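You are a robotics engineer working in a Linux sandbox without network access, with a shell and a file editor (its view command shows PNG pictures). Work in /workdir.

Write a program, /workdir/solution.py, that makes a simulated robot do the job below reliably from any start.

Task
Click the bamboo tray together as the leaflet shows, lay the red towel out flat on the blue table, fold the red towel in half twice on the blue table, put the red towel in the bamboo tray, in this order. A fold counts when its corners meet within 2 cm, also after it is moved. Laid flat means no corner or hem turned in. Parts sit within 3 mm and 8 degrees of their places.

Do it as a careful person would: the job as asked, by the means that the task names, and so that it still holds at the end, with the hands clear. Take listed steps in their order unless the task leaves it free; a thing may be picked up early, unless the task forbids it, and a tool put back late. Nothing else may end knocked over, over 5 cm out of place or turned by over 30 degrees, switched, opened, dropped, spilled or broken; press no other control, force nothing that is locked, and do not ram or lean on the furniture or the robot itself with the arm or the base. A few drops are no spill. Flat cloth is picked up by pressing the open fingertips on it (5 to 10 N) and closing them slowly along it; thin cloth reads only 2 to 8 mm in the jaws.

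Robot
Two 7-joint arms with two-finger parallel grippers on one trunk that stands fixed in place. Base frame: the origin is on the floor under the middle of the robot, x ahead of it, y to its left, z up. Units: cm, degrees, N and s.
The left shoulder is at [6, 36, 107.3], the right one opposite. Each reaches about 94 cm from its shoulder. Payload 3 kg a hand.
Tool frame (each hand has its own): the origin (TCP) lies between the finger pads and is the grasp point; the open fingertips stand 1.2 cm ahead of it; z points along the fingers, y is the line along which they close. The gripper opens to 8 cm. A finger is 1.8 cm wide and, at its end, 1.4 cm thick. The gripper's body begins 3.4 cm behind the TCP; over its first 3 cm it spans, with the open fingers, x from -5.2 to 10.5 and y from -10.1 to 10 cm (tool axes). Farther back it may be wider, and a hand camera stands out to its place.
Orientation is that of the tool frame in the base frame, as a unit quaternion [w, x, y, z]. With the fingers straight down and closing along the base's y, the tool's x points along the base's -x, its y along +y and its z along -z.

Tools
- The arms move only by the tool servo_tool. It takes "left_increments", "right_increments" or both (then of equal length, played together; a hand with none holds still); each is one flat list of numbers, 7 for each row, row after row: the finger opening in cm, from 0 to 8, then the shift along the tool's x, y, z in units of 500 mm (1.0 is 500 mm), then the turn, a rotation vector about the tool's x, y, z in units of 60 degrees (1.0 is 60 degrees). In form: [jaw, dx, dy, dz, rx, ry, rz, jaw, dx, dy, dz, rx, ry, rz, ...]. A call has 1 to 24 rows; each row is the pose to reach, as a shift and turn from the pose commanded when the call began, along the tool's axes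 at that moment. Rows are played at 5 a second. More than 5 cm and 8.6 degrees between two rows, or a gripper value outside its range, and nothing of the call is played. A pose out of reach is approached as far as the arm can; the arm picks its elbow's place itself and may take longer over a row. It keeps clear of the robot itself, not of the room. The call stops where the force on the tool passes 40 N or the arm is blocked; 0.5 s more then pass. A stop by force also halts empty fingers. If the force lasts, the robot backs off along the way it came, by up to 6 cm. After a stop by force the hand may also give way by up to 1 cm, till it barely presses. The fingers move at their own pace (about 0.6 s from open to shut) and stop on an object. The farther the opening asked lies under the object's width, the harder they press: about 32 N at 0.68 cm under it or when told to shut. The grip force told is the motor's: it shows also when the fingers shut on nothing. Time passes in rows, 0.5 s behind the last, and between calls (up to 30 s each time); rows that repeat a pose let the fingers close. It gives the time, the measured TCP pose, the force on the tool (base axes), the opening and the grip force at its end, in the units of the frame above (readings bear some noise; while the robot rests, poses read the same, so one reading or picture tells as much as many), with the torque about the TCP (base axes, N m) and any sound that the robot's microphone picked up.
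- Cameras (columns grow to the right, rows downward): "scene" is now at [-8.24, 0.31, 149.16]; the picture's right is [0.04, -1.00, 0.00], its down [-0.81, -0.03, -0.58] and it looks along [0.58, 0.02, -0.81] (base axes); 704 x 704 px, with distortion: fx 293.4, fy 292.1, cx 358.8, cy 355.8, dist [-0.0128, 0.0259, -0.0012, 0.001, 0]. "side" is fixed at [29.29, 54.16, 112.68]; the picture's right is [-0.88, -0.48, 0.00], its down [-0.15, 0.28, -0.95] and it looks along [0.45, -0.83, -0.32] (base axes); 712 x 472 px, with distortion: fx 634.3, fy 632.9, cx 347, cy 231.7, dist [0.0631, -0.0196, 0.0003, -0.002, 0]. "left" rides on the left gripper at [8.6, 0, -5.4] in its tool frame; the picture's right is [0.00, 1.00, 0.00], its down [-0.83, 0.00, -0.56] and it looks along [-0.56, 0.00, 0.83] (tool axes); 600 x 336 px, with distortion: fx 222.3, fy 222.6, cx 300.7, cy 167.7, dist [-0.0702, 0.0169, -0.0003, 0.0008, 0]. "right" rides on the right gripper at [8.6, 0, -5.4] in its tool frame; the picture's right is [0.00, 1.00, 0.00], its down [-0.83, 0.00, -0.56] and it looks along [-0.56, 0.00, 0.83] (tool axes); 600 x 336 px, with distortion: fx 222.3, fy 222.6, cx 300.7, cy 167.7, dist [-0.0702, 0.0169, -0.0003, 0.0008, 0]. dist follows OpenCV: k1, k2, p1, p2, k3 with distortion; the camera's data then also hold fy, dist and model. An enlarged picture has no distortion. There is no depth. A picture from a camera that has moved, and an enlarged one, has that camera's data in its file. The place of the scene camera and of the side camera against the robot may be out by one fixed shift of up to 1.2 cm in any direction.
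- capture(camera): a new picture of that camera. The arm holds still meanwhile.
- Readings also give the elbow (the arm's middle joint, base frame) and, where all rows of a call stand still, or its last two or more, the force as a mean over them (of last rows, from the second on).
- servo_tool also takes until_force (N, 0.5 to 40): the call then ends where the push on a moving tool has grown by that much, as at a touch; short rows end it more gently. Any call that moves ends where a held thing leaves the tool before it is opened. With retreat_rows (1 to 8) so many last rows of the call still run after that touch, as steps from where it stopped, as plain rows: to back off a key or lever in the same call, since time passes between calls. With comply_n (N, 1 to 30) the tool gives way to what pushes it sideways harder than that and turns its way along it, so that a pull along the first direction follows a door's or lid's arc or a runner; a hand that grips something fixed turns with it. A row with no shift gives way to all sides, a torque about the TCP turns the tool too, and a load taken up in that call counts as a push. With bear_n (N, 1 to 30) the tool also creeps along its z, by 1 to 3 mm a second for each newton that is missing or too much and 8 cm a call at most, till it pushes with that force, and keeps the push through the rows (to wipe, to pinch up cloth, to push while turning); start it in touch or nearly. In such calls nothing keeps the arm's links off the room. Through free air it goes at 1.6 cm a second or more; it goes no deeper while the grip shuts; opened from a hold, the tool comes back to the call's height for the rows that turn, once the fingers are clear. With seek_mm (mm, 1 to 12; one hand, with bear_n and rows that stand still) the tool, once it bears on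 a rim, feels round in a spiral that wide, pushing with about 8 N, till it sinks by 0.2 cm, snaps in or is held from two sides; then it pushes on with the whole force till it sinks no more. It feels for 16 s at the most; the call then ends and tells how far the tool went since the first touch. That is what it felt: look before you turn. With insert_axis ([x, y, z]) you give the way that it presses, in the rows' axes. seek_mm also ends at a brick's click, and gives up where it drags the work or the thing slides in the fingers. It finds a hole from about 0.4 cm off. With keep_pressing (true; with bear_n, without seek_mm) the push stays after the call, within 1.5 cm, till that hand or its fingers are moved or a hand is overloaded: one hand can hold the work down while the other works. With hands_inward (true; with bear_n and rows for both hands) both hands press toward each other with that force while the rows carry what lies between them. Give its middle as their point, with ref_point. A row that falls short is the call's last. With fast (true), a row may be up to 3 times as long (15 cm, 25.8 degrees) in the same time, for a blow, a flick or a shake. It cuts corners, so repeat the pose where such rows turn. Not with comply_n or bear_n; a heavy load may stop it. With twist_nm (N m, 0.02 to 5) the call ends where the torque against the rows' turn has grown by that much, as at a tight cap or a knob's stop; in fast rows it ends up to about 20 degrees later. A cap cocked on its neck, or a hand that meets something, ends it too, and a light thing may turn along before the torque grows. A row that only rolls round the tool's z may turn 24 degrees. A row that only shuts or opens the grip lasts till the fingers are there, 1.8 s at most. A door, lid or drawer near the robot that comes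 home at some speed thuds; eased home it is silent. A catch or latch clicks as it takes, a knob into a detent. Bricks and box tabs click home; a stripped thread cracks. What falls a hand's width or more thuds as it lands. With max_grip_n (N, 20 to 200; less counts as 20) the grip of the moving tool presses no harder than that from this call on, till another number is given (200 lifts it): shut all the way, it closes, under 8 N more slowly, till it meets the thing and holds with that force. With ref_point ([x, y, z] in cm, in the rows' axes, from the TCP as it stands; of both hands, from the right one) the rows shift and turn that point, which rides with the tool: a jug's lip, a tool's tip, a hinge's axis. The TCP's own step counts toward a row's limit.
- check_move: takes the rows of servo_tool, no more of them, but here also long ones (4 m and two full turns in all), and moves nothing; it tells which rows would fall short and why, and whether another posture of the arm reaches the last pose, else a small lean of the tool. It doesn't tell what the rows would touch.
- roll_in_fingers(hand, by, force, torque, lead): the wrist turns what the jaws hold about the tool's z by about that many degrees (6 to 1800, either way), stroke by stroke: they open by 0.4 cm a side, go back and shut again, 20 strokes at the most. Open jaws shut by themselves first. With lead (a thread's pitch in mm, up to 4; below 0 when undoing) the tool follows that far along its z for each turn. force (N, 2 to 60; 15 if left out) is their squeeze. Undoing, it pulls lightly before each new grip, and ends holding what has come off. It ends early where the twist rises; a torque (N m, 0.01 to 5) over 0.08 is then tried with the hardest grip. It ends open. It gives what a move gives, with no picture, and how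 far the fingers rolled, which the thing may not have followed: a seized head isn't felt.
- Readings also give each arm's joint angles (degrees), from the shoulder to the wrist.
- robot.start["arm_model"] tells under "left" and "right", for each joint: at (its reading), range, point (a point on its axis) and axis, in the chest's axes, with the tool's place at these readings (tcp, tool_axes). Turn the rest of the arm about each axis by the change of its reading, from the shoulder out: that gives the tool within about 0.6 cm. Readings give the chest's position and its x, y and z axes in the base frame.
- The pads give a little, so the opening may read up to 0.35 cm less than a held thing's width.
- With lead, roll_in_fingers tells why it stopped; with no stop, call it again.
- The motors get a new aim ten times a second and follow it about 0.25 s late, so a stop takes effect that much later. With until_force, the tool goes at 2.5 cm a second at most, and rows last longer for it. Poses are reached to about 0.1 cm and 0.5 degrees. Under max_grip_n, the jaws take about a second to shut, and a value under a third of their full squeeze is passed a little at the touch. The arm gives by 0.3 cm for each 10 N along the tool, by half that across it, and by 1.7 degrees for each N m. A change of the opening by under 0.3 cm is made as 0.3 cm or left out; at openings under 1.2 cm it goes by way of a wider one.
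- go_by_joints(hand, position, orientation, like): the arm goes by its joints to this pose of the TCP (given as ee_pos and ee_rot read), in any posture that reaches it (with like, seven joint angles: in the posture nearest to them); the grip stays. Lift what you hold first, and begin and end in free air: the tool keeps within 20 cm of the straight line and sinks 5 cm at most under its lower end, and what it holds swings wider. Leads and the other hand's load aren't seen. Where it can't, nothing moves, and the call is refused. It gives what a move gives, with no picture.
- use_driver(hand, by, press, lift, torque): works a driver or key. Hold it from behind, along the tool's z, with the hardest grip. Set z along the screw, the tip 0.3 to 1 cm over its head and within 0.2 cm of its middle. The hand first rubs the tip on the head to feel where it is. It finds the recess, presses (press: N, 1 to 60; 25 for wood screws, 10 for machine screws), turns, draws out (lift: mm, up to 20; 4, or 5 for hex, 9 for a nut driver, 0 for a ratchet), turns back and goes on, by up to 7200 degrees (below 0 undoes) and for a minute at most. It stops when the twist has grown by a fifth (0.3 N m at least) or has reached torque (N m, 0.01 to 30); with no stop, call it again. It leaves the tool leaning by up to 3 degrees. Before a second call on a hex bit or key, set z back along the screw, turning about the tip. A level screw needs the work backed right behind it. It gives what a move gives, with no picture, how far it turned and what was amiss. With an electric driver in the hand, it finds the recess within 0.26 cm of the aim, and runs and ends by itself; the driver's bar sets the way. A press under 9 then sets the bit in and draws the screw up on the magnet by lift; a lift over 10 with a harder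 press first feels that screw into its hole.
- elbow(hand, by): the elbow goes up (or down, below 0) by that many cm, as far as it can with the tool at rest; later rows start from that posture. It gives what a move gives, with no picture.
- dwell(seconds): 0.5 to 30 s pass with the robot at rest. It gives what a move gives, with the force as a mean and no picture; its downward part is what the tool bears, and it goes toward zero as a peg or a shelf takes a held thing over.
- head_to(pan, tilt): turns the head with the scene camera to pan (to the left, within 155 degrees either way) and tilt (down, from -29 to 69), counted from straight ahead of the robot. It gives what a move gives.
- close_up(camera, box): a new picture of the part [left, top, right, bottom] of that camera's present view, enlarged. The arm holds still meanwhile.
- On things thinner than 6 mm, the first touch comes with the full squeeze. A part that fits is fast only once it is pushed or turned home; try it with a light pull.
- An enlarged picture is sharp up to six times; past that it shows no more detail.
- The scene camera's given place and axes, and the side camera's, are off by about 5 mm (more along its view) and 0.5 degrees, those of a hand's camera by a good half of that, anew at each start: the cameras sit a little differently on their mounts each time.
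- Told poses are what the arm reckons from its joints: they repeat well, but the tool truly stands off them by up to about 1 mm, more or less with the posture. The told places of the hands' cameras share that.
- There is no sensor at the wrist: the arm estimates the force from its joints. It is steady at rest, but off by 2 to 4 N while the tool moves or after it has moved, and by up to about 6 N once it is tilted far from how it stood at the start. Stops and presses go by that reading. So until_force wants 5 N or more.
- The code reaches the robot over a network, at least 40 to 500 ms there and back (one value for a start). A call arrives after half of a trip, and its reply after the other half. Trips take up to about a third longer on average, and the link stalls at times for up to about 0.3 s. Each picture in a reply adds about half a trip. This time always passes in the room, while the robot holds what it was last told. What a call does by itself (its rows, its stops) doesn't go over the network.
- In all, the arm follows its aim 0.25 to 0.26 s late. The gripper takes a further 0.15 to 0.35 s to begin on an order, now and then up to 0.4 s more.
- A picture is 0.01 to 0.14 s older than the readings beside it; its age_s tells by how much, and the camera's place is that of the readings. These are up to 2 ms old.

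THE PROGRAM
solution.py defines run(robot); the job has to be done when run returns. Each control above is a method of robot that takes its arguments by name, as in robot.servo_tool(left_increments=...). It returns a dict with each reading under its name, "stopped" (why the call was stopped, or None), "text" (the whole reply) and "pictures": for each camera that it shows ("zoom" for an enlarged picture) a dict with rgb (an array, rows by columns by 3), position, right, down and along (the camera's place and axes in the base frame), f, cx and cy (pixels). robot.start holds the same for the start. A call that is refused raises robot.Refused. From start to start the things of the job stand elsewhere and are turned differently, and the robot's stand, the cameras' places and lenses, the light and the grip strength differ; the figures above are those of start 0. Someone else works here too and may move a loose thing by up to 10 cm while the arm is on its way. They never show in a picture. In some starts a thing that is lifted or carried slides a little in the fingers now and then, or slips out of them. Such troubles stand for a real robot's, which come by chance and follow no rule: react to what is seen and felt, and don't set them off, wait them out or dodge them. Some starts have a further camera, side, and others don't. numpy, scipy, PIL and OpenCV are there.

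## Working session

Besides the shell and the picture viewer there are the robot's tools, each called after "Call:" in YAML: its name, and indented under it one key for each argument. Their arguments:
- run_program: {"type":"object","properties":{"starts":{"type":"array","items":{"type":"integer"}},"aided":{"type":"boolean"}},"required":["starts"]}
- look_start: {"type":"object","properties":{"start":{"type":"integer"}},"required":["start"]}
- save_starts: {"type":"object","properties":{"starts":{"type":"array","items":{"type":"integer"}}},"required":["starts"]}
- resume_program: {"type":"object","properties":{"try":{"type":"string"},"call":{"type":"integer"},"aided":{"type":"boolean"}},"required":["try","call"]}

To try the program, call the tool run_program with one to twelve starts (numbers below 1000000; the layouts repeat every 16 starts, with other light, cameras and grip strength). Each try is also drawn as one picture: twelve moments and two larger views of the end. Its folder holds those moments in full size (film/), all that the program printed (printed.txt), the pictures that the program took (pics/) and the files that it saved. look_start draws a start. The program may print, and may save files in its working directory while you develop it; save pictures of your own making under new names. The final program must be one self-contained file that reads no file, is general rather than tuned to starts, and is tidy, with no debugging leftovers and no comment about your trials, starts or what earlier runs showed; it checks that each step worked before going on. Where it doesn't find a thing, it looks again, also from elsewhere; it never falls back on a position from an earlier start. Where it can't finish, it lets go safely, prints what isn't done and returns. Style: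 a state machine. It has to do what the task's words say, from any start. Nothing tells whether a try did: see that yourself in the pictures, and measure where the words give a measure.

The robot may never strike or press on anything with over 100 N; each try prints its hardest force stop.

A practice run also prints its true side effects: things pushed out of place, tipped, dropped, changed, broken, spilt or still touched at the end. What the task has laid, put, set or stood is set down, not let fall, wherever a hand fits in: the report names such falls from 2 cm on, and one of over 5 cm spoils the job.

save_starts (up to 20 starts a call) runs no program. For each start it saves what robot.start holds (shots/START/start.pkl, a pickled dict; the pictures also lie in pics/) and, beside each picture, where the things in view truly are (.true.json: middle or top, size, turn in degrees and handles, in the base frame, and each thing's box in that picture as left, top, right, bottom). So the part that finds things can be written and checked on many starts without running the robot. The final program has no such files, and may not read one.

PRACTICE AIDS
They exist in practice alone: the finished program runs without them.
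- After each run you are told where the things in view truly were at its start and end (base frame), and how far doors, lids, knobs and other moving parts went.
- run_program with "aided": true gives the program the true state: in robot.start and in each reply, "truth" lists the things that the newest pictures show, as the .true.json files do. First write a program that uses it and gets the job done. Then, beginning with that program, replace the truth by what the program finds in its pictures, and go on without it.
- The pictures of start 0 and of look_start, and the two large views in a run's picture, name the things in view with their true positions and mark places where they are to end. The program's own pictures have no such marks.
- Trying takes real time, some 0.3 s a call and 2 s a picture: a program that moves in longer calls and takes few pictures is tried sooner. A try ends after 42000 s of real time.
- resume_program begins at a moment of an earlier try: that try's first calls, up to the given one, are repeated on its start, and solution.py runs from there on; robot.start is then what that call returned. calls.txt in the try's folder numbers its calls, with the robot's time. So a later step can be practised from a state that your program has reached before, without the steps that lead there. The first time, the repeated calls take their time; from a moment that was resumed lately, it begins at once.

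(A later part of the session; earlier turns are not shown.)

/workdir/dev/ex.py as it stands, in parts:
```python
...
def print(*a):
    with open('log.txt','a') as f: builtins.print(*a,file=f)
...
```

View /workdir/dev/m.png

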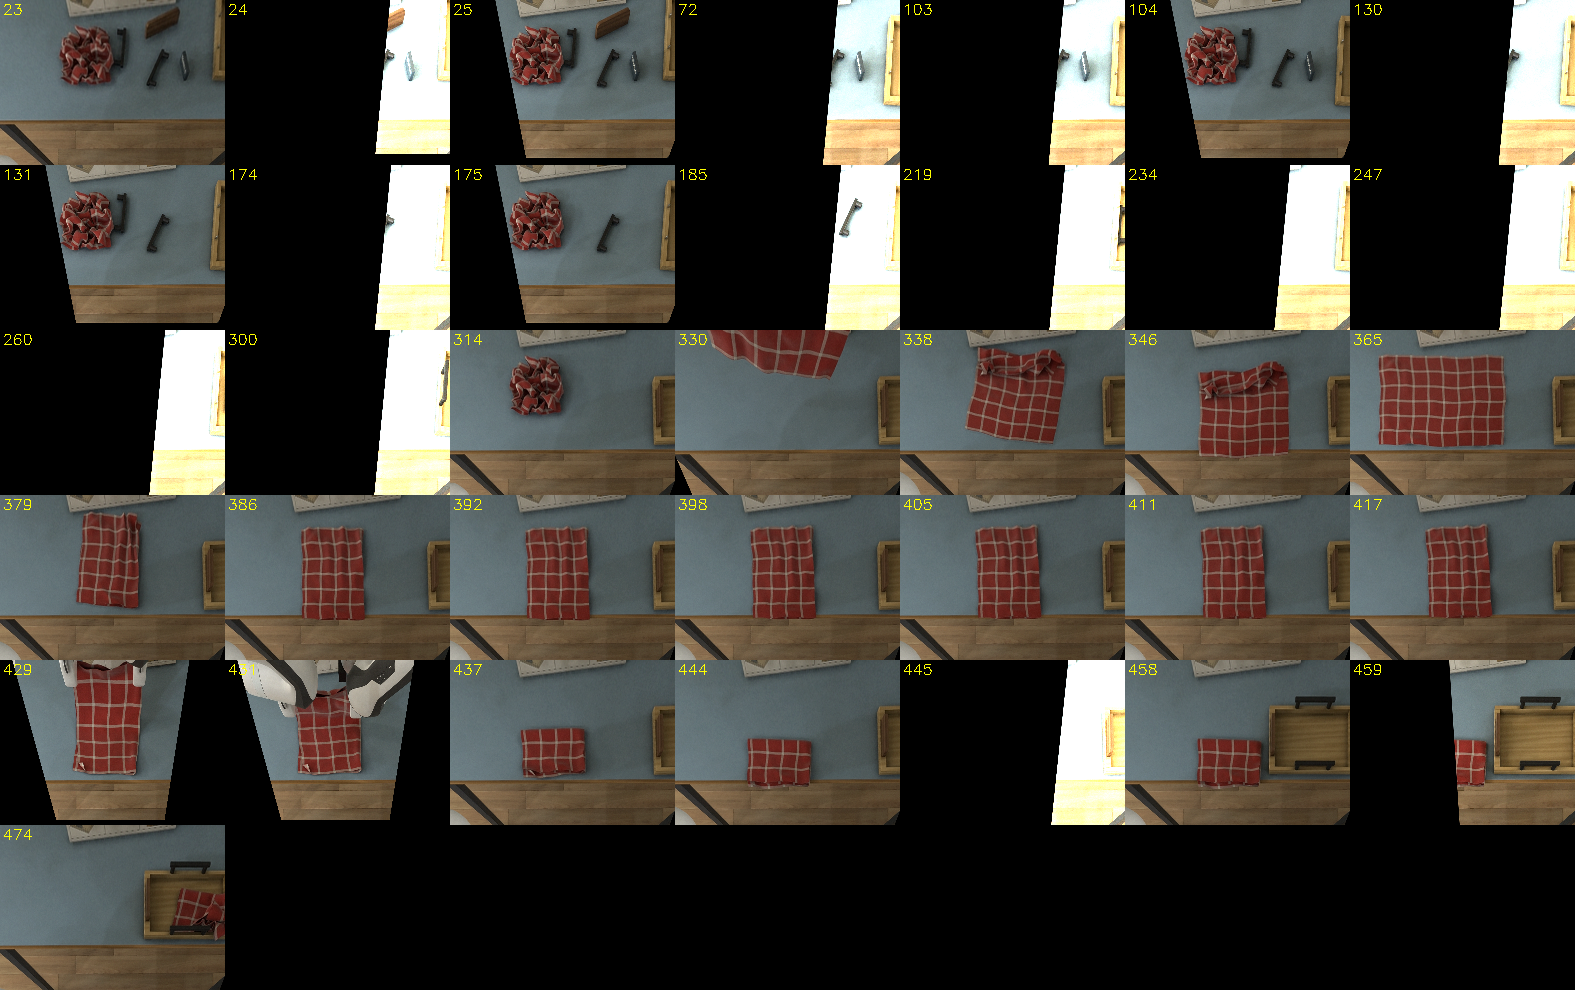

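```bash
cd /workdir/dev; python3 stages.py 057; sed -n 470,648p ../src/i_towel.py
```

```text
460 0.00 0.43 0.00 0.86 0.44 0.44 0.59 0.36 0.22 0.22 0.00 0.22 0.10 0.21 214_zoom.png
461 0.53 0.61 0.63 0.93 0.47 0.48 0.54 0.35 0.25 0.25 0.00 0.25 0.11 0.22 259_zoom.png
462 0.00 0.00 0.93 0.95 0.44 0.45 0.58 0.40 0.22 0.23 0.00 0.23 0.11 0.22 277_zoom.png
463 0.47 0.63 0.65 0.91 0.46 0.48 0.54 0.35 0.24 0.25 0.00 0.25 0.12 0.23 244_zoom.png
464 0.00 0.30 0.00 0.94 0.44 0.45 0.58 0.42 0.22 0.22 0.00 0.22 0.11 0.21 208_zoom.png
465 0.68 0.00 0.00 0.96 0.45 0.45 0.46 0.54 0.39 0.00 0.22 0.22 0.00 0.22 0.09 0.23 180_zoom.png
466 0.00 0.65 0.00 0.94 0.44 0.45 0.60 0.38 0.22 0.22 0.00 0.22 0.10 0.21 185_zoom.png
467 0.36 0.00 0.92 0.96 0.45 0.45 0.60 0.39 0.23 0.24 0.23 0.00 0.23 0.11 0.23 230_zoom.png
468 0.56 0.51 0.58 0.93 0.44 0.45 0.57 0.38 0.23 0.23 0.23 0.00 0.23 0.10 0.22 359_zoom.png
469 0.47 0.00 0.90 1.00 0.46 0.46 0.57 0.37 0.23 0.23 0.00 0.23 0.09 0.22 253_zoom.png
470 0.53 0.64 0.66 0.94 0.45 0.48 0.48 0.47 0.48 0.48 0.48 0.57 0.37 0.25 0.25 0.00 0.25 0.12 0.18 365_zoom.png
471 0.53 0.64 0.65 0.94 0.48 0.48 0.53 0.35 0.25 0.25 0.00 0.25 0.11 0.24 229_zoom.png
        along = (towel.cloth - middle)[np.abs((towel.cloth - middle) @ np.cross(Z, way)) < 1] @ way
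        middle += (along.min() + along.max()) / 2 * way + (LOW + 0.25 - TOP) * Z
        return Hold(middle - 0.1 * np.cross(Z, way), bearing(way), np.ptp(along) - 5, ALONG, -19 * way)

    def fold(self):
        """Lift the towel by its short middle line till both halves hang, and lay them down sideways."""
        hold = self.crease_hold()
        bow = (hold.middle - self.towel.corners.mean(0)) @ toward(hold.way)
        log("  crease", hold, "bow", bow, "white", self.towel.white_side)  #DEV
        self.tries, self.white_side = self.tries + 1, self.towel.white_side
        hold = self.pinch(hold.at(span=hold.span - 0.9 * (self.tries % 2 == 0)), [0.12])
        V.peek(self)  #DEV
        if max(map(self.arms.width, HANDS)) > 0.38 and self.tries < 5:
            self.unpinch()
            self.tugs, self.areas = 0, ()
            return self.judge_towel
        hold = hold.at(z=TOP + 26.5, span=hold.span + 0.3)
        high = hold.at(self.front + MARGIN + WIDTH / 2 + max(bow, 0) / 2, self.middle + 22, way=0, lean=-16 * X - 14 * Y)
        touch = high.at(y=self.middle + 8, z=TOP + 18.5, lean=-18 * X - 5 * Y)
        low = high.at(y=self.middle - 10.5, z=LOW + 0.25, lean=-21 * X + 7 * Y)
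        self.lead(hold)
        self.lead(*hold.towards(high))
        self.lead(high.at(y=self.middle + 16, z=TOP + 22.5), touch, *touch.towards(low), low.at(y=self.middle - 12.5))
        V.peek(self, "left")  #DEV
        self.arms.grip(HANDS, 3.0)
        self.folds, self.depths = 1, None
        self.lead(low.at(y=self.middle - 16, z=LOW + 1.75), low.at(y=self.middle - 16, z=TOP + 14), step=2)
        return self.judge_towel

    def draw_to_edge(self):
        """Slide the towel till its front edge stands out over the table's; cloth that hangs down is pulled up first."""
        left, right = self.front_edge()
        way, middle, length = bearing(left - right), (left + right) / 2, np.linalg.norm(left - right)
        inset, x, y, pleats = OVERHANGS[self.folds] + 2.7, self.front - OVERHANGS[self.folds], None, 0
        if not self.folds:
            self.draws += 1
            y, pleats = np.clip(middle[1], AHEAD - 3, AHEAD), np.clip(self.hem_in_front() - 1 - length, 0, 6)
            spare = max(0, x - left[0], x - right[0])
            inset, x = (14, self.front + 4) if spare > 1.1 else (inset + spare, x)
        elif middle[0] < x:
            inset = self.depths.mean() - inset
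        hold = easiest(Hold(middle + inset * toward(way - 90), way, min(length, WIDTH + 3) - 5, OUTWARD, 0 * X))
        self.tug(hold, hold.at(x + inset, y, way=90, span=hold.span + pleats))
        return self.judge_towel

    def scoop(self):
        """Get a finger of each hand under the cloth that overhangs the table, and shut the other down on it."""
        arms, (left, right), wide = self.arms, self.front_edge(), 6.5
        room = ramp(self.front, 30.5, 35)       # close to the robot's body the hands stand steeper and dip less
        lean = 37 + 8 * room

        def under(x, z, opening=wide):
            lower = np.array([self.front + x, (left + right)[1] / 2, TOP + z])
            return Hold(lower + turn(Y, -lean)[:3, 0] * opening / 2, 90, (left - right)[1] - 2 * BESIDE, OUTWARD, -lean * X)

        ready = under(-4, 10).at(span=LENGTH / 2 - 2 * BESIDE)
        arms.travel(ready.at(z=ready.middle[2] + 4, lean=0 * X).poses(), jaw=wide)
        arms.follow({hand: [pose] for hand, pose in ready.poses().items()})
        for hand, like in zip(HANDS, ([25, 0, 12, 160, -120, 30, 63], [8, 20, 40, 140, -103, 45, 46])):
            arms.repose(hand, ready.pose(hand), like)
        self.lead(under(-4, 2), under(-4, -1.2 - 2.3 * room), under(-2.5, -2.3 - 1.2 * room), under(-0.6, -2.8 - 0.7 * room),
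                  under(-0.45, 0.1), under(0.1, 0.6), step=1.5)
        openings = [*np.arange(wide - 0.8, 1.25, -0.8), 0, 0, 0]
        arms.play({hand: [(now, under(0.1, 0.6, before).pose(hand)) for before, now in zip([wide] + openings, openings)]
                   for hand in HANDS})
        log("  clamped", [(arms.width(h), arms.force(h)) for h in HANDS], tips(arms.pose("left")))  #DEV
        V.peek(self, "left")  #DEV
        if arms.width("left") < (0.1, 0.18, 0.4)[self.folds] or arms.width("right") < 0.1 + 0.075 * self.folds:
            arms.grip(HANDS, 2.0)
            self.lead(under(-3, 3.5, 2.0), step=1.5)
            self.withdraw(under(-3, 3.5, 2.0))
            raise Trouble("not all layers of the towel are in the fingers")
        hold = under(0, 5, 0)
        self.lead(hold)
        return hold

    def withdraw(self, hold):
        """Raise the open hands from the table's edge and set them upright."""
        self.lead(hold.at(z=TOP + 10), hold.at(self.front + 10, z=TOP + 18, lean=0 * X), step=4)

    def see_tail(self, hold):
        """The left and the right corner of the cloth that trails on the table in front of a hold."""
        view = self.eyes.scene((self.front - 8, self.front + 30), (hold.middle[1] - 22, hold.middle[1] + 22))
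        outline = Outline(view, self)
        log("  out", view.n, TAKEN, tips(self.arms.pose("left")), "tail", outline.square_corner(0), outline.square_corner(1), *true_towel(view))  #DEV
        return np.array([outline.square_corner(0), outline.square_corner(1)])

    def fold_again(self):
        """Lift the towel by its front edge, lay it down with the back edge in front, and fold the one onto the other."""
        x, free, hold = self.front, WIDTH - TAKEN + 0.4, self.scoop()
        up = hold.at(x - 4.5, z=TOP + free + 2.5, lean=0 * X)
        self.lead(up.at(x + 3, lean=-10 * X))
        self.lead(up, step=1.5, rest=3)
        out = hold.at(x + MARGIN + free - SAG, z=TOP + 14, lean=-10 * X)
        self.lead(up.at(z=TOP + free - 5), up.at(x + 6, z=TOP + free - 8), out, step=2.5)
        for _ in range(3):
            tail = self.see_tail(out)
            short = x + MARGIN - tail[:, 0].min()
            if short < 1.6:
                break
            out = out.at(out.middle[0] + short)
            self.lead(out, step=1.5)
        edge = tail[0] - tail[1]
        if abs(bearing(edge) - 90) > 12 or abs(short) > 4 or abs(np.linalg.norm(edge) - LENGTH / 2) > 3:
            raise Trouble("the towel does not trail straight from the hands")

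        def over(along, z, lean):
            way = bearing(tail[0] - tail[1])
            point = tail[0] - (hold.span / 2 + BESIDE - 0.45) * toward(way) + along * toward(way - 90) + z * Z
            return hold.at(*point, way=way, lean=-lean * toward(way - 90))

        self.lead(over(WIDTH / 2, 14.5, 18), step=2.5)
        settled, end = self.see_tail(out), TAKEN - 0.1 + HEM * self.white_side
        tail = np.where(np.linalg.norm(settled - tail, axis=1, keepdims=True) < 1.6, settled, tail)
        self.lead(over(end + 3, 4.8, 38), over(end, 1.9, 38), step=2.5)
        V.peek(self, "left")  #DEV
        self.arms.grip(HANDS, 1.3)
        self.folds, self.depths = 2, None
        self.lead(over(end - 4, 4.5, 38), step=1.5)
        self.withdraw(over(end - 4, 4.5, 38))
        return self.judge_towel

    def stow(self):
        """Bring the tray up, take the folded towel by its open edges and lay it in."""
        if not self.bring_tray(np.mean(self.front_edge(), 0)[1] - 32.5):
            return self.judge_towel
        hold, (x, y, _) = self.scoop(), spot(self.tray)
        splay = 7 * ramp(-y, 27, 32)        # far to the right, the wrists have to make room for each other
        high = hold.at(self.front + 4, z=TOP + 25, lean=-15 * X + np.outer([splay, -splay], Y))
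        way = wrap(bearing(self.tray[:3, 0]), 90, 180)

        def over(along, z):
            return high.at(*(np.array([x, y, TOP + z]) + along * toward(way - 90)), way=way)

        self.lead(high, over(10, 25), rest=4)
        self.lead(over(10, 17.5), over(-5.3, 3.3), step=2)
        V.peek(self, "left")  #DEV
        self.arms.grip(HANDS, 1.6)
        self.laid_in = True
        self.lead(over(-7.1, 3.6), over(-7.1, 14).at(lean=high.lean + 15 * X), step=1.5)
        return self.check_stowed

    def check_stowed(self):
        """See that the towel lies folded within the tray's walls."""
        towel = self.see_towel(TOP + RIM)
        within = in_tray(self.tray, towel.cloth, -2).mean()
        log("  within", within)  #DEV
        V.finish(self)  #DEV
        if within > 0.95 and 0.75 < towel.area / (LENGTH * WIDTH / 4) < 1.45:
            return None
        self.laid_in = within > 0.1
        return self.give_up if self.laid_in else self.clear_table

    def put_towel_down(self):
        """Take an empty hand away, lower cloth that is still held onto the table, and let go of it."""
        arms = self.arms
        holding = [hand for hand in HANDS if self.holds_cloth(hand)]
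        for hand in HANDS:
            if arms.reading[hand + "_elbow"][0] < -14:
                arms.repose(hand, raised(arms.pose(hand), 5), EASY_POSTURE)
        arms.follow({hand: [raised(arms.pose(hand), 0 if hand in holding else 8)] for hand in HANDS}, step=2)
        if not holding:
            return
        self.trailed = False
        arms.park([hand for hand in HANDS if hand not in holding])
        now, y = np.mean([tips(arms.pose(hand)) for hand in holding], 0), self.middle + 5 + 8 * sum(map(SIDE.get, holding))

        def upright(*points):
            """Paths that bring the middle of the hands' hold through points."""
            return {hand: [motion(np.r_[(tips(pose) - now) * [1, 1, 0] + point, -slant(pose)]) @ shift(*-tips(pose)) @ pose
                           for point in points] for hand in holding for pose in [arms.pose(hand)]}

        high = now[2] > TOP + 16
        down = upright([self.front + 18, y, TOP + 2] if high else [*now[:2], TOP + 2])
        if high:
            arms.follow(upright([*now[:2], max(now[2], TOP + 26)], [self.front + 24, y, TOP + 42], [self.front + 18, y, TOP + 14]), step=3)
        arms.follow(down, step=1.5, until_force=12)
        arms.grip(holding, PINCH)
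        arms.rise(holding, 12)
```

View /workdir/dev/stages.png

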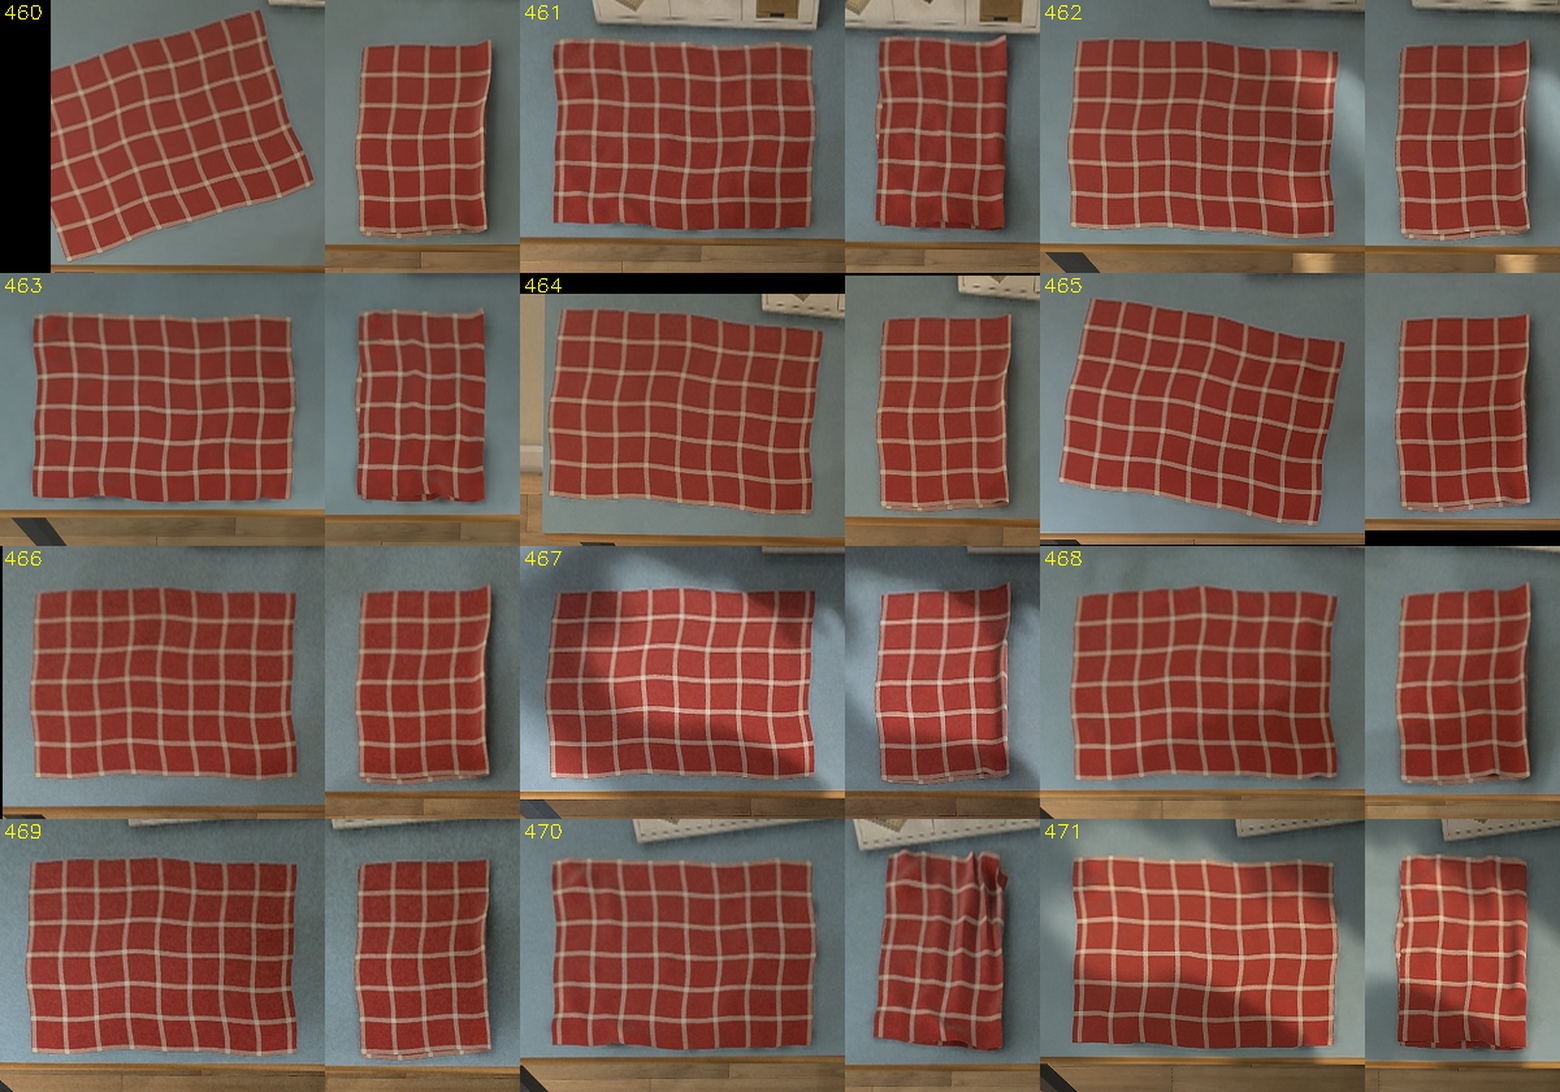

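```bash
cd /workdir; for s in 470 471 461 463; do echo == $s; tail -17 runs/057_start$s/calls.txt | awk '{printf "%s %.1f %s | ", $1, $2-p, $4; p=$2} END{print ""}'; done; cat src/e_arms.py | sed -n 1,224p; grep -n "def lead" -A32 src/i_towel.py; grep -n "def holds_cloth" -A8 src/i_towel.py; grep -n "def see_towel" -A22 src/i_towel.py
python3 - <<'E'
from PIL import Image
ims=[Image.open(f'/workdir/runs/057_start470/pics/{n}_zoom.png').convert('RGB') for n in (458,459,474)]
ims=[i.resize((int(i.width*520/i.height),520)) for i in ims]
W=sum(i.width for i in ims); m=Image.new('RGB',(W,520)); x=0
for i in ims: m.paste(i,(x,0)); x+=i.width
m.save('/workdir/dev/m.png'); print(m.size)
E
```

```text
== 470
407 924.5 close_up | 408 4.5 servo_tool | 409 4.1 servo_tool | 410 1.4 go_by_joints | 411 3.0 go_by_joints | 412 4.3 servo_tool | 413 2.6 servo_tool | 414 1.3 servo_tool | 415 5.9 servo_tool | 416 3.8 servo_tool | 417 6.6 servo_tool | 418 2.7 servo_tool | 419 3.3 servo_tool | 420 1.5 go_by_joints | 421 0.4 close_up | 422 1.9 servo_tool | 423 2.5 servo_tool | 
== 471
254 512.6 servo_tool | 255 2.5 go_by_joints | 256 0.1 close_up | 257 0.2 close_up | 258 4.2 servo_tool | 259 3.2 servo_tool | 260 6.4 go_by_joints | 261 2.0 go_by_joints | 262 4.0 servo_tool | 263 2.3 servo_tool | 264 1.0 servo_tool | 265 5.5 servo_tool | 266 3.6 servo_tool | 267 1.9 servo_tool | 268 2.3 servo_tool | 269 3.0 servo_tool | 270 0.1 close_up | 
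== 461
279 563.6 servo_tool | 280 0.1 close_up | 281 0.2 close_up | 282 3.9 servo_tool | 283 3.3 servo_tool | 284 1.0 go_by_joints | 285 2.5 go_by_joints | 286 4.0 servo_tool | 287 2.4 servo_tool | 288 0.9 servo_tool | 289 5.6 servo_tool | 290 3.6 servo_tool | 291 5.5 servo_tool | 292 2.4 servo_tool | 293 2.9 servo_tool | 294 1.2 go_by_joints | 295 0.1 close_up | 
== 463
264 584.7 servo_tool | 265 0.3 close_up | 266 0.5 close_up | 267 4.6 servo_tool | 268 3.4 servo_tool | 269 1.5 go_by_joints | 270 2.4 go_by_joints | 271 4.2 servo_tool | 272 2.6 servo_tool | 273 1.2 servo_tool | 274 5.1 servo_tool | 275 3.8 servo_tool | 276 1.3 servo_tool | 277 2.6 servo_tool | 278 3.2 servo_tool | 279 1.5 go_by_joints | 280 0.3 close_up | 


# ---------------------------------------------------------------- arms

EASY_POSTURE = [-27, -42, 0, 155, 0, 67, -26]       # of a parked arm


def hand_at(point, heading, lean=0.0):
    """Fingers down, the camera on the side of the heading; with lean the wrist moves to that side."""
    return shift(*point) @ turn(Z, heading) @ turn(X, 180) @ turn(Y, -lean)


def tips_at(point, heading, lean=np.zeros(3)):
    """The fingertips at a point; lean is a level vector, in degrees, along which the wrist leans over."""
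    return motion(np.r_[point, np.cross(Z, lean)]) @ hand_at(TIP * Z, heading)


def tips(pose):
    return carry(pose, TIP * Z)


def raised(pose, height):
    return shift(0, 0, height) @ pose


def shoulder(hand):
    return np.array([6.0, 36.0 * SIDE[hand], 107.3])


def beyond_shoulder(hand, points):
    """From the shoulder to points, seen from above."""
    return (points - shoulder(hand)) * [1, 1, 0]


def slant(pose):
    """The rotation vector that tips a tool from straight down to its direction."""
    axis = np.cross(-Z, pose[:3, 2])
    return unit(axis + 1e-9 * X) * np.degrees(np.arccos(np.clip(-pose[2, 2], -1, 1)))


def winding(hand, pose):
    """How far the wrist is wound outward from the camera facing its shoulder; about -120 to 210 is in reach."""
    upright = motion(np.r_[0, 0, 0, -slant(pose)]) @ pose
    return wrap(-SIDE[hand] * (bearing(upright[:3, 0]) - bearing(shoulder(hand) - spot(pose))), 45)


def outreach(hand, pose):
    """From the shoulder to the wrist."""
    return carry(pose, -21 * Z) - shoulder(hand)


def strain(hand, pose):
    """Zero for a pose that the arm reaches with ease, about 1 at its limits."""
    stretch = np.linalg.norm(outreach(hand, pose))
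    return (max(0, stretch - 72, 31 - stretch) / 5) ** 2 + max(0, (abs(winding(hand, pose) - 45) - 120) / 35) ** 2


def reaching(hand, point):
    """How a wrist has to lean toward its shoulder for the fingertips to reach a point with ease."""
    way = unit((shoulder(hand) - point) * [1, 1, 0])
    return way * next((lean for lean in range(0, 70, 2)
                       if np.linalg.norm(outreach(hand, tips_at(point, 0, lean * way))) < 74), 70)


def fingers(opening):
    inner = opening / 2
    return [Prism([(-1.05, side * y, z) for y, z in ((inner, TIP), (inner + 1.4, TIP), (inner + 2.6, -3.4), (inner, -3.4))],
                  2.1 * X) for side in (1, -1)]


def touching(pose, opening):
    """A pose raised or lowered till its lowest fingertip just meets the table."""
    return raised(pose, TOP - carry(pose, grid((-0.9, 0.9), (-opening / 2 - 1.4, opening / 2 + 1.4), [TIP]))[:, 2].min())


def hand_shape(opening):
    return Shape([box((-5.2, 5.2), (-10.1, 10.1), (-10, -3.4)), box((5, 10.5), (-2.5, 2.5), (-10, -3.4)),
                  box((-5.5, 5.5), (-5.5, 5.5), (-28, -10)), *fingers(opening)], pitch=0.8)


def gap(shape, pose, others):
    """The least distance from a shape to other things (shape, pose); below zero where they overlap."""
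    least = np.inf
    for other, other_pose in others:
        between = inverse(other_pose) @ pose
        least = min(least, other.distance(carry(between, shape.points)).min(),
                    shape.distance(carry(inverse(between), other.points)).min())
    return least


class Arms:
    """Moves the hands through poses of the base frame."""

    def __init__(self, robot):
        self.robot, self.reading = robot, robot.start
        self.jaw = dict.fromkeys(HANDS, 8.0)
        self.clicks = 0             # how often something was heard to click home
        self.barred = []            # goals on the way to which a hand has met something

    def pose(self, hand):
        pose = shift(*self.reading[hand + "_ee_pos"])
        pose[:3, :3] = Rotation.from_quat(np.roll(self.reading[hand + "_ee_rot"], -1)).as_matrix()
        return pose

    def width(self, hand):
        return self.reading[hand + "_gripper_width"]

    def force(self, hand): return np.array(self.reading[hand + "_wrist_force"])  #DEV
    def increments(self, plan):
        return {hand + "_increments": [float(value) for jaw, pose in rows
                                       for value in (jaw, *difference(self.pose(hand), pose) / np.repeat([50, 60], 3))]
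                for hand, rows in plan.items()}

    def play(self, plan, **options):
        """One call of rows (opening, pose) for each hand in the plan; tells whether it ran to its end."""
        self.reading = self.robot.servo_tool(**self.increments(plan), **options)
        self.jaw.update({hand: rows[-1][0] for hand, rows in plan.items()})
        self.clicks += bool(re.search("heard:.*(snap|click)", self.reading["text"]))
        note(self, plan, options)  #DEV
        if "left the tool" in (self.reading["stopped"] or ""):
            raise Slip("what the hand held has slipped out of it")
        return not self.reading["stopped"]

    def follow(self, paths, step=4.5, jaw=None, rest=0, **options):
        """Lead hands through their lists of poses, all together; tells whether they arrived."""
        self.jaw.update({hand: jaw for hand in paths if jaw is not None})
        limits = np.array([step, 20.0 if step > 5 else 8.0])
        if step > 5:
            options["fast"] = True
        waypoints = list(zip(*paths.values()))
        while waypoints:
            now, rows = [self.pose(hand) for hand in paths], []
            for goals in waypoints:
                count = max(1, *(int(np.ceil((apart(a, b) / limits).max() - 0.05)) for a, b in zip(now, goals)))
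                rows += [[a @ motion(difference(a, b) * (k + 1) / count) for a, b in zip(now, goals)]
                         for k in range(count)]
                now = goals
            rows += rows[-1:] * rest if len(rows) + rest <= 24 else []
            rows, waypoints = rows[:24], rows[24:]
            plan = {hand: [(self.jaw[hand], row[k]) for row in rows] for k, hand in enumerate(paths)}
            if not self.play(plan, **options):
                return False
            slack = [6, 20] if waypoints else [0.8, 3]
            if any(np.any(apart(self.pose(hand), plan[hand][-1][1]) > slack) for hand in paths):
                return False
        return True

    def can_follow(self, paths):
        """Whether the robot reckons that the hands get through their poses; nothing moves."""
        plan = {hand: [(self.jaw[hand], pose) for pose in poses] for hand, poses in paths.items()}
        try:
            text = self.robot.check_move(**self.increments(plan))["text"]
            if "fall short" in text: log("    check", text[:330])  #DEV
            return "fall short" not in text
        except self.robot.Refused as refusal:
            log("    check refused", refusal)  #DEV
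            return False

    def move(self, hand, *poses, **options):
        return self.follow({hand: poses}, **options)

    def rise(self, hands, height, **options):
        return self.follow({hand: [raised(self.pose(hand), height)] for hand in hands}, **options)

    def grip(self, hands, opening, **options):
        self.play({hand: [(opening, self.pose(hand))] for hand in hands}, **options)

    def route(self, hand, goal, height):
        """Poses up to a height, across with the wrist unwinding the way it can, and down to the goal."""
        start = self.pose(hand)
        a, b = (np.r_[spot(pose)[:2], max(height, pose[2, 3]), slant(pose), winding(hand, pose)] for pose in (start, goal))
        poses = []
        for share in np.linspace(0, 1, 4):
            state = a + (b - a) * share
            heading = bearing(shoulder(hand) - state[:3]) - SIDE[hand] * state[6]
            poses.append(motion(state[:6]) @ hand_at((0, 0, 0), heading))
        return poses + [goal]

    def travel(self, goals, height=TOP + 16, step=9.0, jaw=None):
        """Bring hands to poses in free air, changing an arm's posture if it falls short; feel along a barred way."""
        wary = any(apart(goal, other)[0] < 10 for goal in goals.values() for other in self.barred)
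        pace = {"step": 2.5, "until_force": 15} if wary else {"step": step}
        arrived = self.follow({hand: self.route(hand, goal, height) for hand, goal in goals.items()}, jaw=jaw, rest=1, **pace)
        if not arrived and self.reading["stopped"]:
            self.barred += goals.values()
            raise Trouble("a hand was stopped on its way: " + self.reading["stopped"])
        for hand, goal in goals.items():
            if np.any(apart(self.pose(hand), goal) > [0.8, 3]) and not self.move(hand, goal):
                self.rise([hand], max(0, height + 6 - self.pose(hand)[2, 3]))
                self.repose(hand, raised(goal, max(0, height + 6 - goal[2, 3])))
                if not self.move(hand, goal):
                    raise Trouble(f"the {hand} hand does not reach its goal")

    def repose(self, hand, goal, like=None):
        """Go to a pose by the joints, which frees an arm from an awkward posture."""
        w_last = Rotation.from_matrix(goal[:3, :3]).as_quat()
        try:
            self.reading = self.robot.go_by_joints(hand=hand, position=spot(goal).tolist(),
                                                   orientation=np.roll(w_last, 1).tolist(), **({"like": like} if like else {}))
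            note(self, {}, "joints")  #DEV
        except self.robot.Refused as refusal:
            raise Trouble(f"the {hand} arm finds no posture: {refusal}")

    def reach_out(self, hand):
        """Swing an elbow forward over its shoulder; led round the outside, it could not follow the hand inward."""
        self.repose(hand, hand_at((68, 36 * SIDE[hand], 100), 180), [0, 17, 0, 106, 0, 57, 0])

    def park(self, hands=HANDS, jaw=None):
        """Take hands out to the sides, clear of the table and of the scene camera's view."""
        goals, step = {hand: hand_at((35, 50 * SIDE[hand], 108), 180) for hand in hands}, 9
        for hand, goal in goals.items():
            if abs(self.reading[hand + "_joint angles"][0]) > 100 and self.reading[hand + "_elbow"][2] < 120:
                log("  low elbow", hand, self.reading[hand + "_elbow"], self.reading[hand + "_joint angles"])  #DEV
                step = 3
                self.rise([hand], max(0, TOP + 20 - self.pose(hand)[2, 3]), step=step)
                with contextlib.suppress(Trouble):
                    self.repose(hand, goal, EASY_POSTURE)
        away = {hand: goal for hand, goal in goals.items() if np.any(apart(self.pose(hand), goal) > [1, 3])}
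        if away:
            self.travel(away, TOP + 22, step, jaw)
        for hand, goal in goals.items():
            twisted = np.abs(np.subtract(self.reading[hand + "_joint angles"], EASY_POSTURE)).max() > 60
            if twisted or SIDE[hand] * self.reading[hand + "_elbow"][1] < 27:
                self.repose(hand, goal, EASY_POSTURE)
121:    def lead(self, *holds, step=3.0, enough=all, **options):
122-        """Carry the towel through holds; cloth that gives in the fingers is no slip while enough hands hold it."""
123-        arms = self.arms
124-        for _ in range(3):
125-            with contextlib.suppress(Slip):
126-                arms.follow({hand: [hold.pose(hand) for hold in holds] for hand in HANDS}, step, **options)
127-                break
128-            log("  gave", [arms.width(h) for h in HANDS])  #DEV
129-            now = self.as_held(holds[0]).middle
130-            holds = holds[np.argmin([np.linalg.norm(hold.middle - now) for hold in holds]):]
131-            if not enough(map(self.holds_cloth, HANDS)):
132-                break
133-        if arms.jaw["left"] == 0 and not enough(map(self.holds_cloth, HANDS)):
134-            raise Trouble("the towel has slipped out of the fingers")
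135-        if "until_force" not in options and any(np.any(apart(arms.pose(hand), holds[-1].pose(hand)) > [2.5, 8])
136-                                                for hand in HANDS):
137-            raise Trouble("the hands do not get through with the towel")
138-
139-    def bear_on(self, plan, force):
140-        """Set the fingertips down on the cloth and play rows (opening, pose) on it, with the arms sprung by a force."""
141-        arms, under = self.arms, LAYER * (2 ** self.folds - 1)
142-        plan = {hand: [(opening, raised(touching(pose, opening), under)) for opening, pose in rows]
143-                for hand, rows in plan.items()}
144-        arms.follow({hand: [raised(rows[0][1], height) for height in (0.6, 0.35, 0.15, 0)] for hand, rows in plan.items()},
145-                    step=1.5, until_force=25)
146-        heights = {hand: arms.pose(hand)[2, 3] - rows[0][1][2, 3] for hand, rows in plan.items()}
147-        log("    down", [(round(heights[h], 2), arms.force(h)[2]) for h in plan], arms.reading["stopped"] or "")  #DEV
148-        if max(heights.values()) > 1.3:
149-            raise Trouble("the fingers do not get down to the towel")
150-        sprung = not arms.reading["stopped"]        # then the rows count from the aim, which lies under the fingertips
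151-        arms.play({hand: [(opening, raised(pose, heights[hand] * (1 + sprung) - GIVE * force)) for opening, pose in rows]
152-                   for hand, rows in plan.items()})
153-        log("    bore", [(tips(arms.pose(h)), arms.force(h)[2], arms.width(h)) for h in plan])  #DEV
113:    def holds_cloth(self, hand):
114-        return self.arms.jaw[hand] == 0 and self.arms.width(hand) >= 0.1
115-
116-    def as_held(self, hold):
117-        """A hold with the places that the fingertips have now."""
118-        left, right = (tips(self.arms.pose(hand)) for hand in HANDS)
119-        return hold.at(*(left + right) / 2, way=wrap(bearing(left - right), hold.way), span=np.linalg.norm(left - right))
120-
121-    def lead(self, *holds, step=3.0, enough=all, **options):
105:    def see_towel(self, height=TOP):
106-        self.arms.park(jaw=PINCH)
107-        view = self.eyes.scene((self.front - 8, self.front + 58), (self.middle - 48, self.middle + 58))
108-        self.towel = Outline(view, self, height)
109-        log("  towel", view.n, self.towel.area / LENGTH / WIDTH, self.towel.sides, self.towel.flaws, self.towel.dent)  #DEV
110-        log("   seen", self.towel.corners[:, :2].ravel(), "true", *true_towel(view))  #DEV
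111-        return self.towel
112-
113-    def holds_cloth(self, hand):
114-        return self.arms.jaw[hand] == 0 and self.arms.width(hand) >= 0.1
115-
116-    def as_held(self, hold):
117-        """A hold with the places that the fingertips have now."""
118-        left, right = (tips(self.arms.pose(hand)) for hand in HANDS)
119-        return hold.at(*(left + right) / 2, way=wrap(bearing(left - right), hold.way), span=np.linalg.norm(left - right))
120-
121-    def lead(self, *holds, step=3.0, enough=all, **options):
122-        """Carry the towel through holds; cloth that gives in the fingers is no slip while enough hands hold it."""
123-        arms = self.arms
124-        for _ in range(3):
125-            with contextlib.suppress(Slip):
126-                arms.follow({hand: [hold.pose(hand) for hold in holds] for hand in HANDS}, step, **options)
127-                break
(1560, 520)
```

View /workdir/dev/m.png

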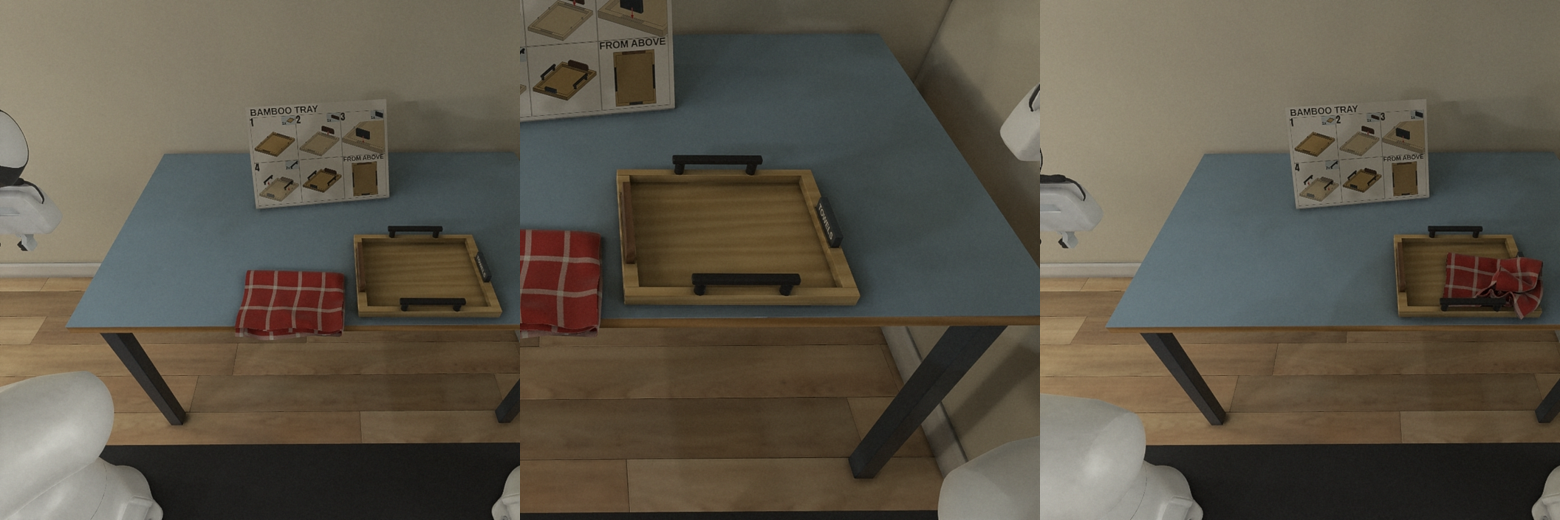

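```bash
cd /workdir; sed -n 1,104p src/i_towel.py; cat src/f_eyes.py | sed -n 1,39p; grep -n "def bring_tray" -A45 src/*.py | cut -d- -f3- | head -70
```

```text
# ---------------------------------------------------------------- the towel

LENGTH, WIDTH = 49.9, 35.4      # of the towel
LOW = TOP + 0.7                 # fingertips just above flat cloth
LAYER = 0.13                    # thickness of the cloth
GIVE = 0.03                     # how far an arm gives for each newton
PINCH = 4.5                     # opening of the fingers for a pinch
MARGIN = 2.6                    # a fold leaves the towel about this far from the table's edge
OVERHANGS = (1.9, 1.9, 2.35)    # so much cloth beyond the table's edge lets a finger get under it, by folds
BESIDE = 2.3                    # how far from the ends of that cloth the hands take it
TAKEN = 2.5                     # and how much of it they then hold
SAG = 7.2                       # length that is lost in the curve of cloth trailing from raised hands
HEM = 0.7                       # width of the white hem, which shows badly, and not at all beyond the table's edge
AHEAD = 2.5                     # where, along the table, the open towel is handled
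STIFF = 37.5                    # no nearer to its shoulder may a hand press on cloth: there the arm is stiff and bounces
TUGS = 7                        # how often wrinkles are pulled at before the towel is laid anew
OUTWARD, ALONG = (0, 180), (180, 180)       # headings of the hands in a hold
ANY_WAY = [(90, 90), ALONG, OUTWARD, (0, 0)]


class Hold(collections.namedtuple("Hold", "middle way span headings lean")):
    """Both hands on the towel: the middle between their fingertips, the bearing and the distance from the
    right hand to the left, their cameras' headings counted from that bearing, and how their wrists lean."""

    def point(self, hand):
        return self.middle + SIDE[hand] * self.span / 2 * toward(self.way)

    def pose(self, hand):
        k = HANDS.index(hand)
        return tips_at(self.point(hand), self.way + self.headings[k], np.broadcast_to(self.lean, (2, 3))[k])

    def poses(self):
        return {hand: self.pose(hand) for hand in HANDS}

    def strain(self):
        return sum(strain(hand, self.pose(hand)) for hand in HANDS)

    def crowding(self):
        """Zero while each wrist, seen from above, keeps well away from the other arm."""
        total = 0
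        for hand, other in (HANDS, HANDS[::-1]):
            arm = outreach(other, self.pose(other))[:2]
            wrist = (outreach(hand, self.pose(hand)) + shoulder(hand) - shoulder(other))[:2]
            total += max(0, 1 - np.linalg.norm(wrist - arm * np.clip(wrist @ arm / (arm @ arm), 0, 1)) / 30) ** 2
        return total

    def at(self, x=None, y=None, z=None, **changes):
        middle = [old if new is None else new for old, new in zip(self.middle, (x, y, z))]
        return self._replace(middle=np.array(middle), **changes)

    def __repr__(s): return "Hold(%s way %.0f span %.1f %s lean %s)" % (s.middle, s.way, s.span, s.headings, np.broadcast_to(s.lean, (2, 3))[:, :2].ravel().round())  #DEV
    def towards(self, other, count=4):
        """Holds that lead evenly to another one."""
        return [Hold(*(np.add(a, np.subtract(b, a) * k / count) for a, b in zip(self, other)))
                for k in range(1, count + 1)]


def easiest(hold):
    """A hold on the table whose hands lean about their closing lines, no more than the arms ask for."""
    sides = np.array([toward(hold.way + heading) for heading in hold.headings])
    return min((hold.at(z=LOW + np.abs(leans).max() / 65, lean=sides * np.c_[list(leans)])
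                for leans in itertools.product((0, 10, -10, 20, -20), repeat=2)),
               key=lambda option: option.strain() + 2 * option.crowding() + np.linalg.norm(option.lean) / 100)


def airborne(hold):
    """A hold in the air whose hands lean as the reach asks for; the nearer one ducks out from under the other arm."""
    leans = np.array([reaching(hand, hold.point(hand)) for hand in HANDS])
    behind = toward(hold.way)[0]
    near = int(behind > 0)
    aside = SIDE[HANDS[near]] * (21 + 42 * ramp(hold.middle[2] - TOP, 8, 25) * ramp(-SIDE[HANDS[near]] * hold.middle[1], 0, 35))
    leans[near] += abs(behind) * (leans[1 - near] * X + aside * Y - leans[near])
    return hold.at(lean=leans)


def laying(high, end, way, length):
    """Holds that bring a hanging towel over the place of its hem, and holds that lay it down along a way from there."""
    start = airborne(end.at(*(end.middle - (length + 4) * way)[:2], TOP + length + 1.5))
    return high.towards(start, 6), start.towards(end, 5)


class Laundry(Workplace):
    """The states that lay the towel flat, fold it and put it in the tray."""

    towel = None                # its outline at the last look
    folds = 0
    depths = None               # of the folded towel's sides, measured while all of it lay on the table
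    white_side = 0              # where its white hem lay before the folds
    tugs = 0                    # how often it was smoothed since it was laid down
    areas = ()                  # that it has covered since smoothing last made it larger
    trailed = False             # whether its front edge trailed when it was laid down
    draws = 0                   # how often that edge was drawn to the table's since
    spread_area = 0.0           # that it covered when it was last lifted by its corners
    in_vain = ()                # holds that were tried since the last one that worked
    tries = 0                   # how often its middle line was pinched
    laid_in = False             # whether it was let go in the tray

    @property
    def middle(self):
        """Where, along the table, both hands reach the towel best."""
        return 0.73 * self.front - 21



# ---------------------------------------------------------------- cameras

class Eyes:
    """Takes pictures and keeps what is learnt about each camera: its mounting error and the table's tint."""

    def __init__(self, robot, arms):
        self.robot, self.arms = robot, arms
        self.error = {camera: np.zeros(6) for camera in ("scene", *HANDS)}
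        self.tint, self.full = {}, dict(robot.start["pictures"])

    def aim_head(self, pan, tilt):
        self.robot.head_to(pan=pan, tilt=tilt)
        self.full["scene"] = self.robot.capture(camera="scene")["pictures"]["scene"]

    def take(self, camera, corners=None):
        height, width = self.full[camera]["rgb"].shape[:2]
        corners = np.clip([0, 0, width, height] if corners is None else corners, 0, [width, height] * 2)
        reply = self.robot.close_up(camera=camera, box=[int(value) for value in corners])
        view = View(reply["pictures"]["zoom"], self.error[camera], self.tint.get(camera))
        self.tint[camera] = view.tint
        keep(self, camera, view, reply)  #DEV
        return view

    def scene(self, x, y):
        """The scene camera's view of a stretch of the table."""
        uv = View(self.full["scene"], self.error["scene"], np.zeros(2)).project(grid(x, y, (TOP, TOP + 6)))
        return self.take("scene", np.r_[uv.min(0), uv.max(0)])

    def hand(self, hand):
        self.arms.reading = self.robot.dwell(seconds=0.5)
        return self.take(hand, (70, 0, 530, 258))


def looking_at(point, distance, heading, lean):
    """The pose of a hand whose camera has a point in the middle of its picture."""
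    pose = hand_at((0, 0, 0), heading, lean)
    return placed(pose, np.asarray(point) - carry(pose, np.array([8.6, 0, -5.4]) + distance * np.array([-0.37, 0, 0.93])))
src/i_towel.py:207:    def bring_tray(self, y):
        """Slide the tray near the table's front, lengthwise, unless it stands there; tells whether it did."""
        self.arms.park()
        self.follow_tray()
        goal = shift(max(self.front + 14.5, 50), y, TOP) @ turn(Z, wrap(90, bearing(self.tray[:3, 0]), 180))
        there = np.all(apart(self.tray, goal) < [2, 4])
        log("  tray", spot(self.tray), bearing(self.tray[:3, 0]), "goal", spot(goal), there)  #DEV
        if not there:
            self.slide_tray(goal)
        return there

    def clear_table(self):
        """Move the tray to the right, out of the towel's way."""
        self.bring_tray(max(self.table[1, 3] - TABLE_SIZE[1] / 2 + 18, self.middle - 56))
        V.begin(self)  #DEV
        return self.judge_towel

    def worst_corner(self):
        return self.towel.flaws[self.bare(self.towel.corners, 1.5)].max(initial=0)

    def swing(self):
        """By how much the open towel has to turn to lie lengthwise along the table."""
        edges = np.roll(self.towel.corners, -1, 0) - self.towel.corners
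        return wrap(90 - bearing(edges[self.towel.first] - edges[self.towel.first + 2]), 0, 180)

    def lies_open(self):
        """Whether all four corners show, with no more than wrinkles and ridges between them."""
        towel = self.towel
        sides = np.roll(towel.sides, towel.first) / ([LENGTH, WIDTH] * 2)
        return (np.all((sides > 0.79) & (sides < 1.08)) and self.worst_corner() < 10.5
                and towel.area > 0.84 * LENGTH * WIDTH and abs(self.swing()) < 50)

    def slack(self):
        return max(slack for slack, _ in self.lines())

    def lies_folded(self):
        """Whether the outline is that of the folds made so far; layers that miss each other make it deeper."""
        towel, size = self.towel, np.array([LENGTH / 2, WIDTH / self.folds])
        if self.depths is None:
            self.depths = np.array([towel.square_corner(3 - k)[0] - towel.square_corner(k)[0] for k in (0, 1)])
        return (np.all(np.abs(towel.sides.reshape(2, 2).max(0) - size) < 3.3) and 0.8 < towel.area / size.prod() < 1.25
                and self.depths[0] < size[1] + 1.65 + 0.4 * self.folds)

    def hem_in_front(self):
        """The length of the towel's edge that its front side is, if that lies straight and with both corners; else 0."""
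        towel, pleats = self.towel, 5 if self.draws else 9
```

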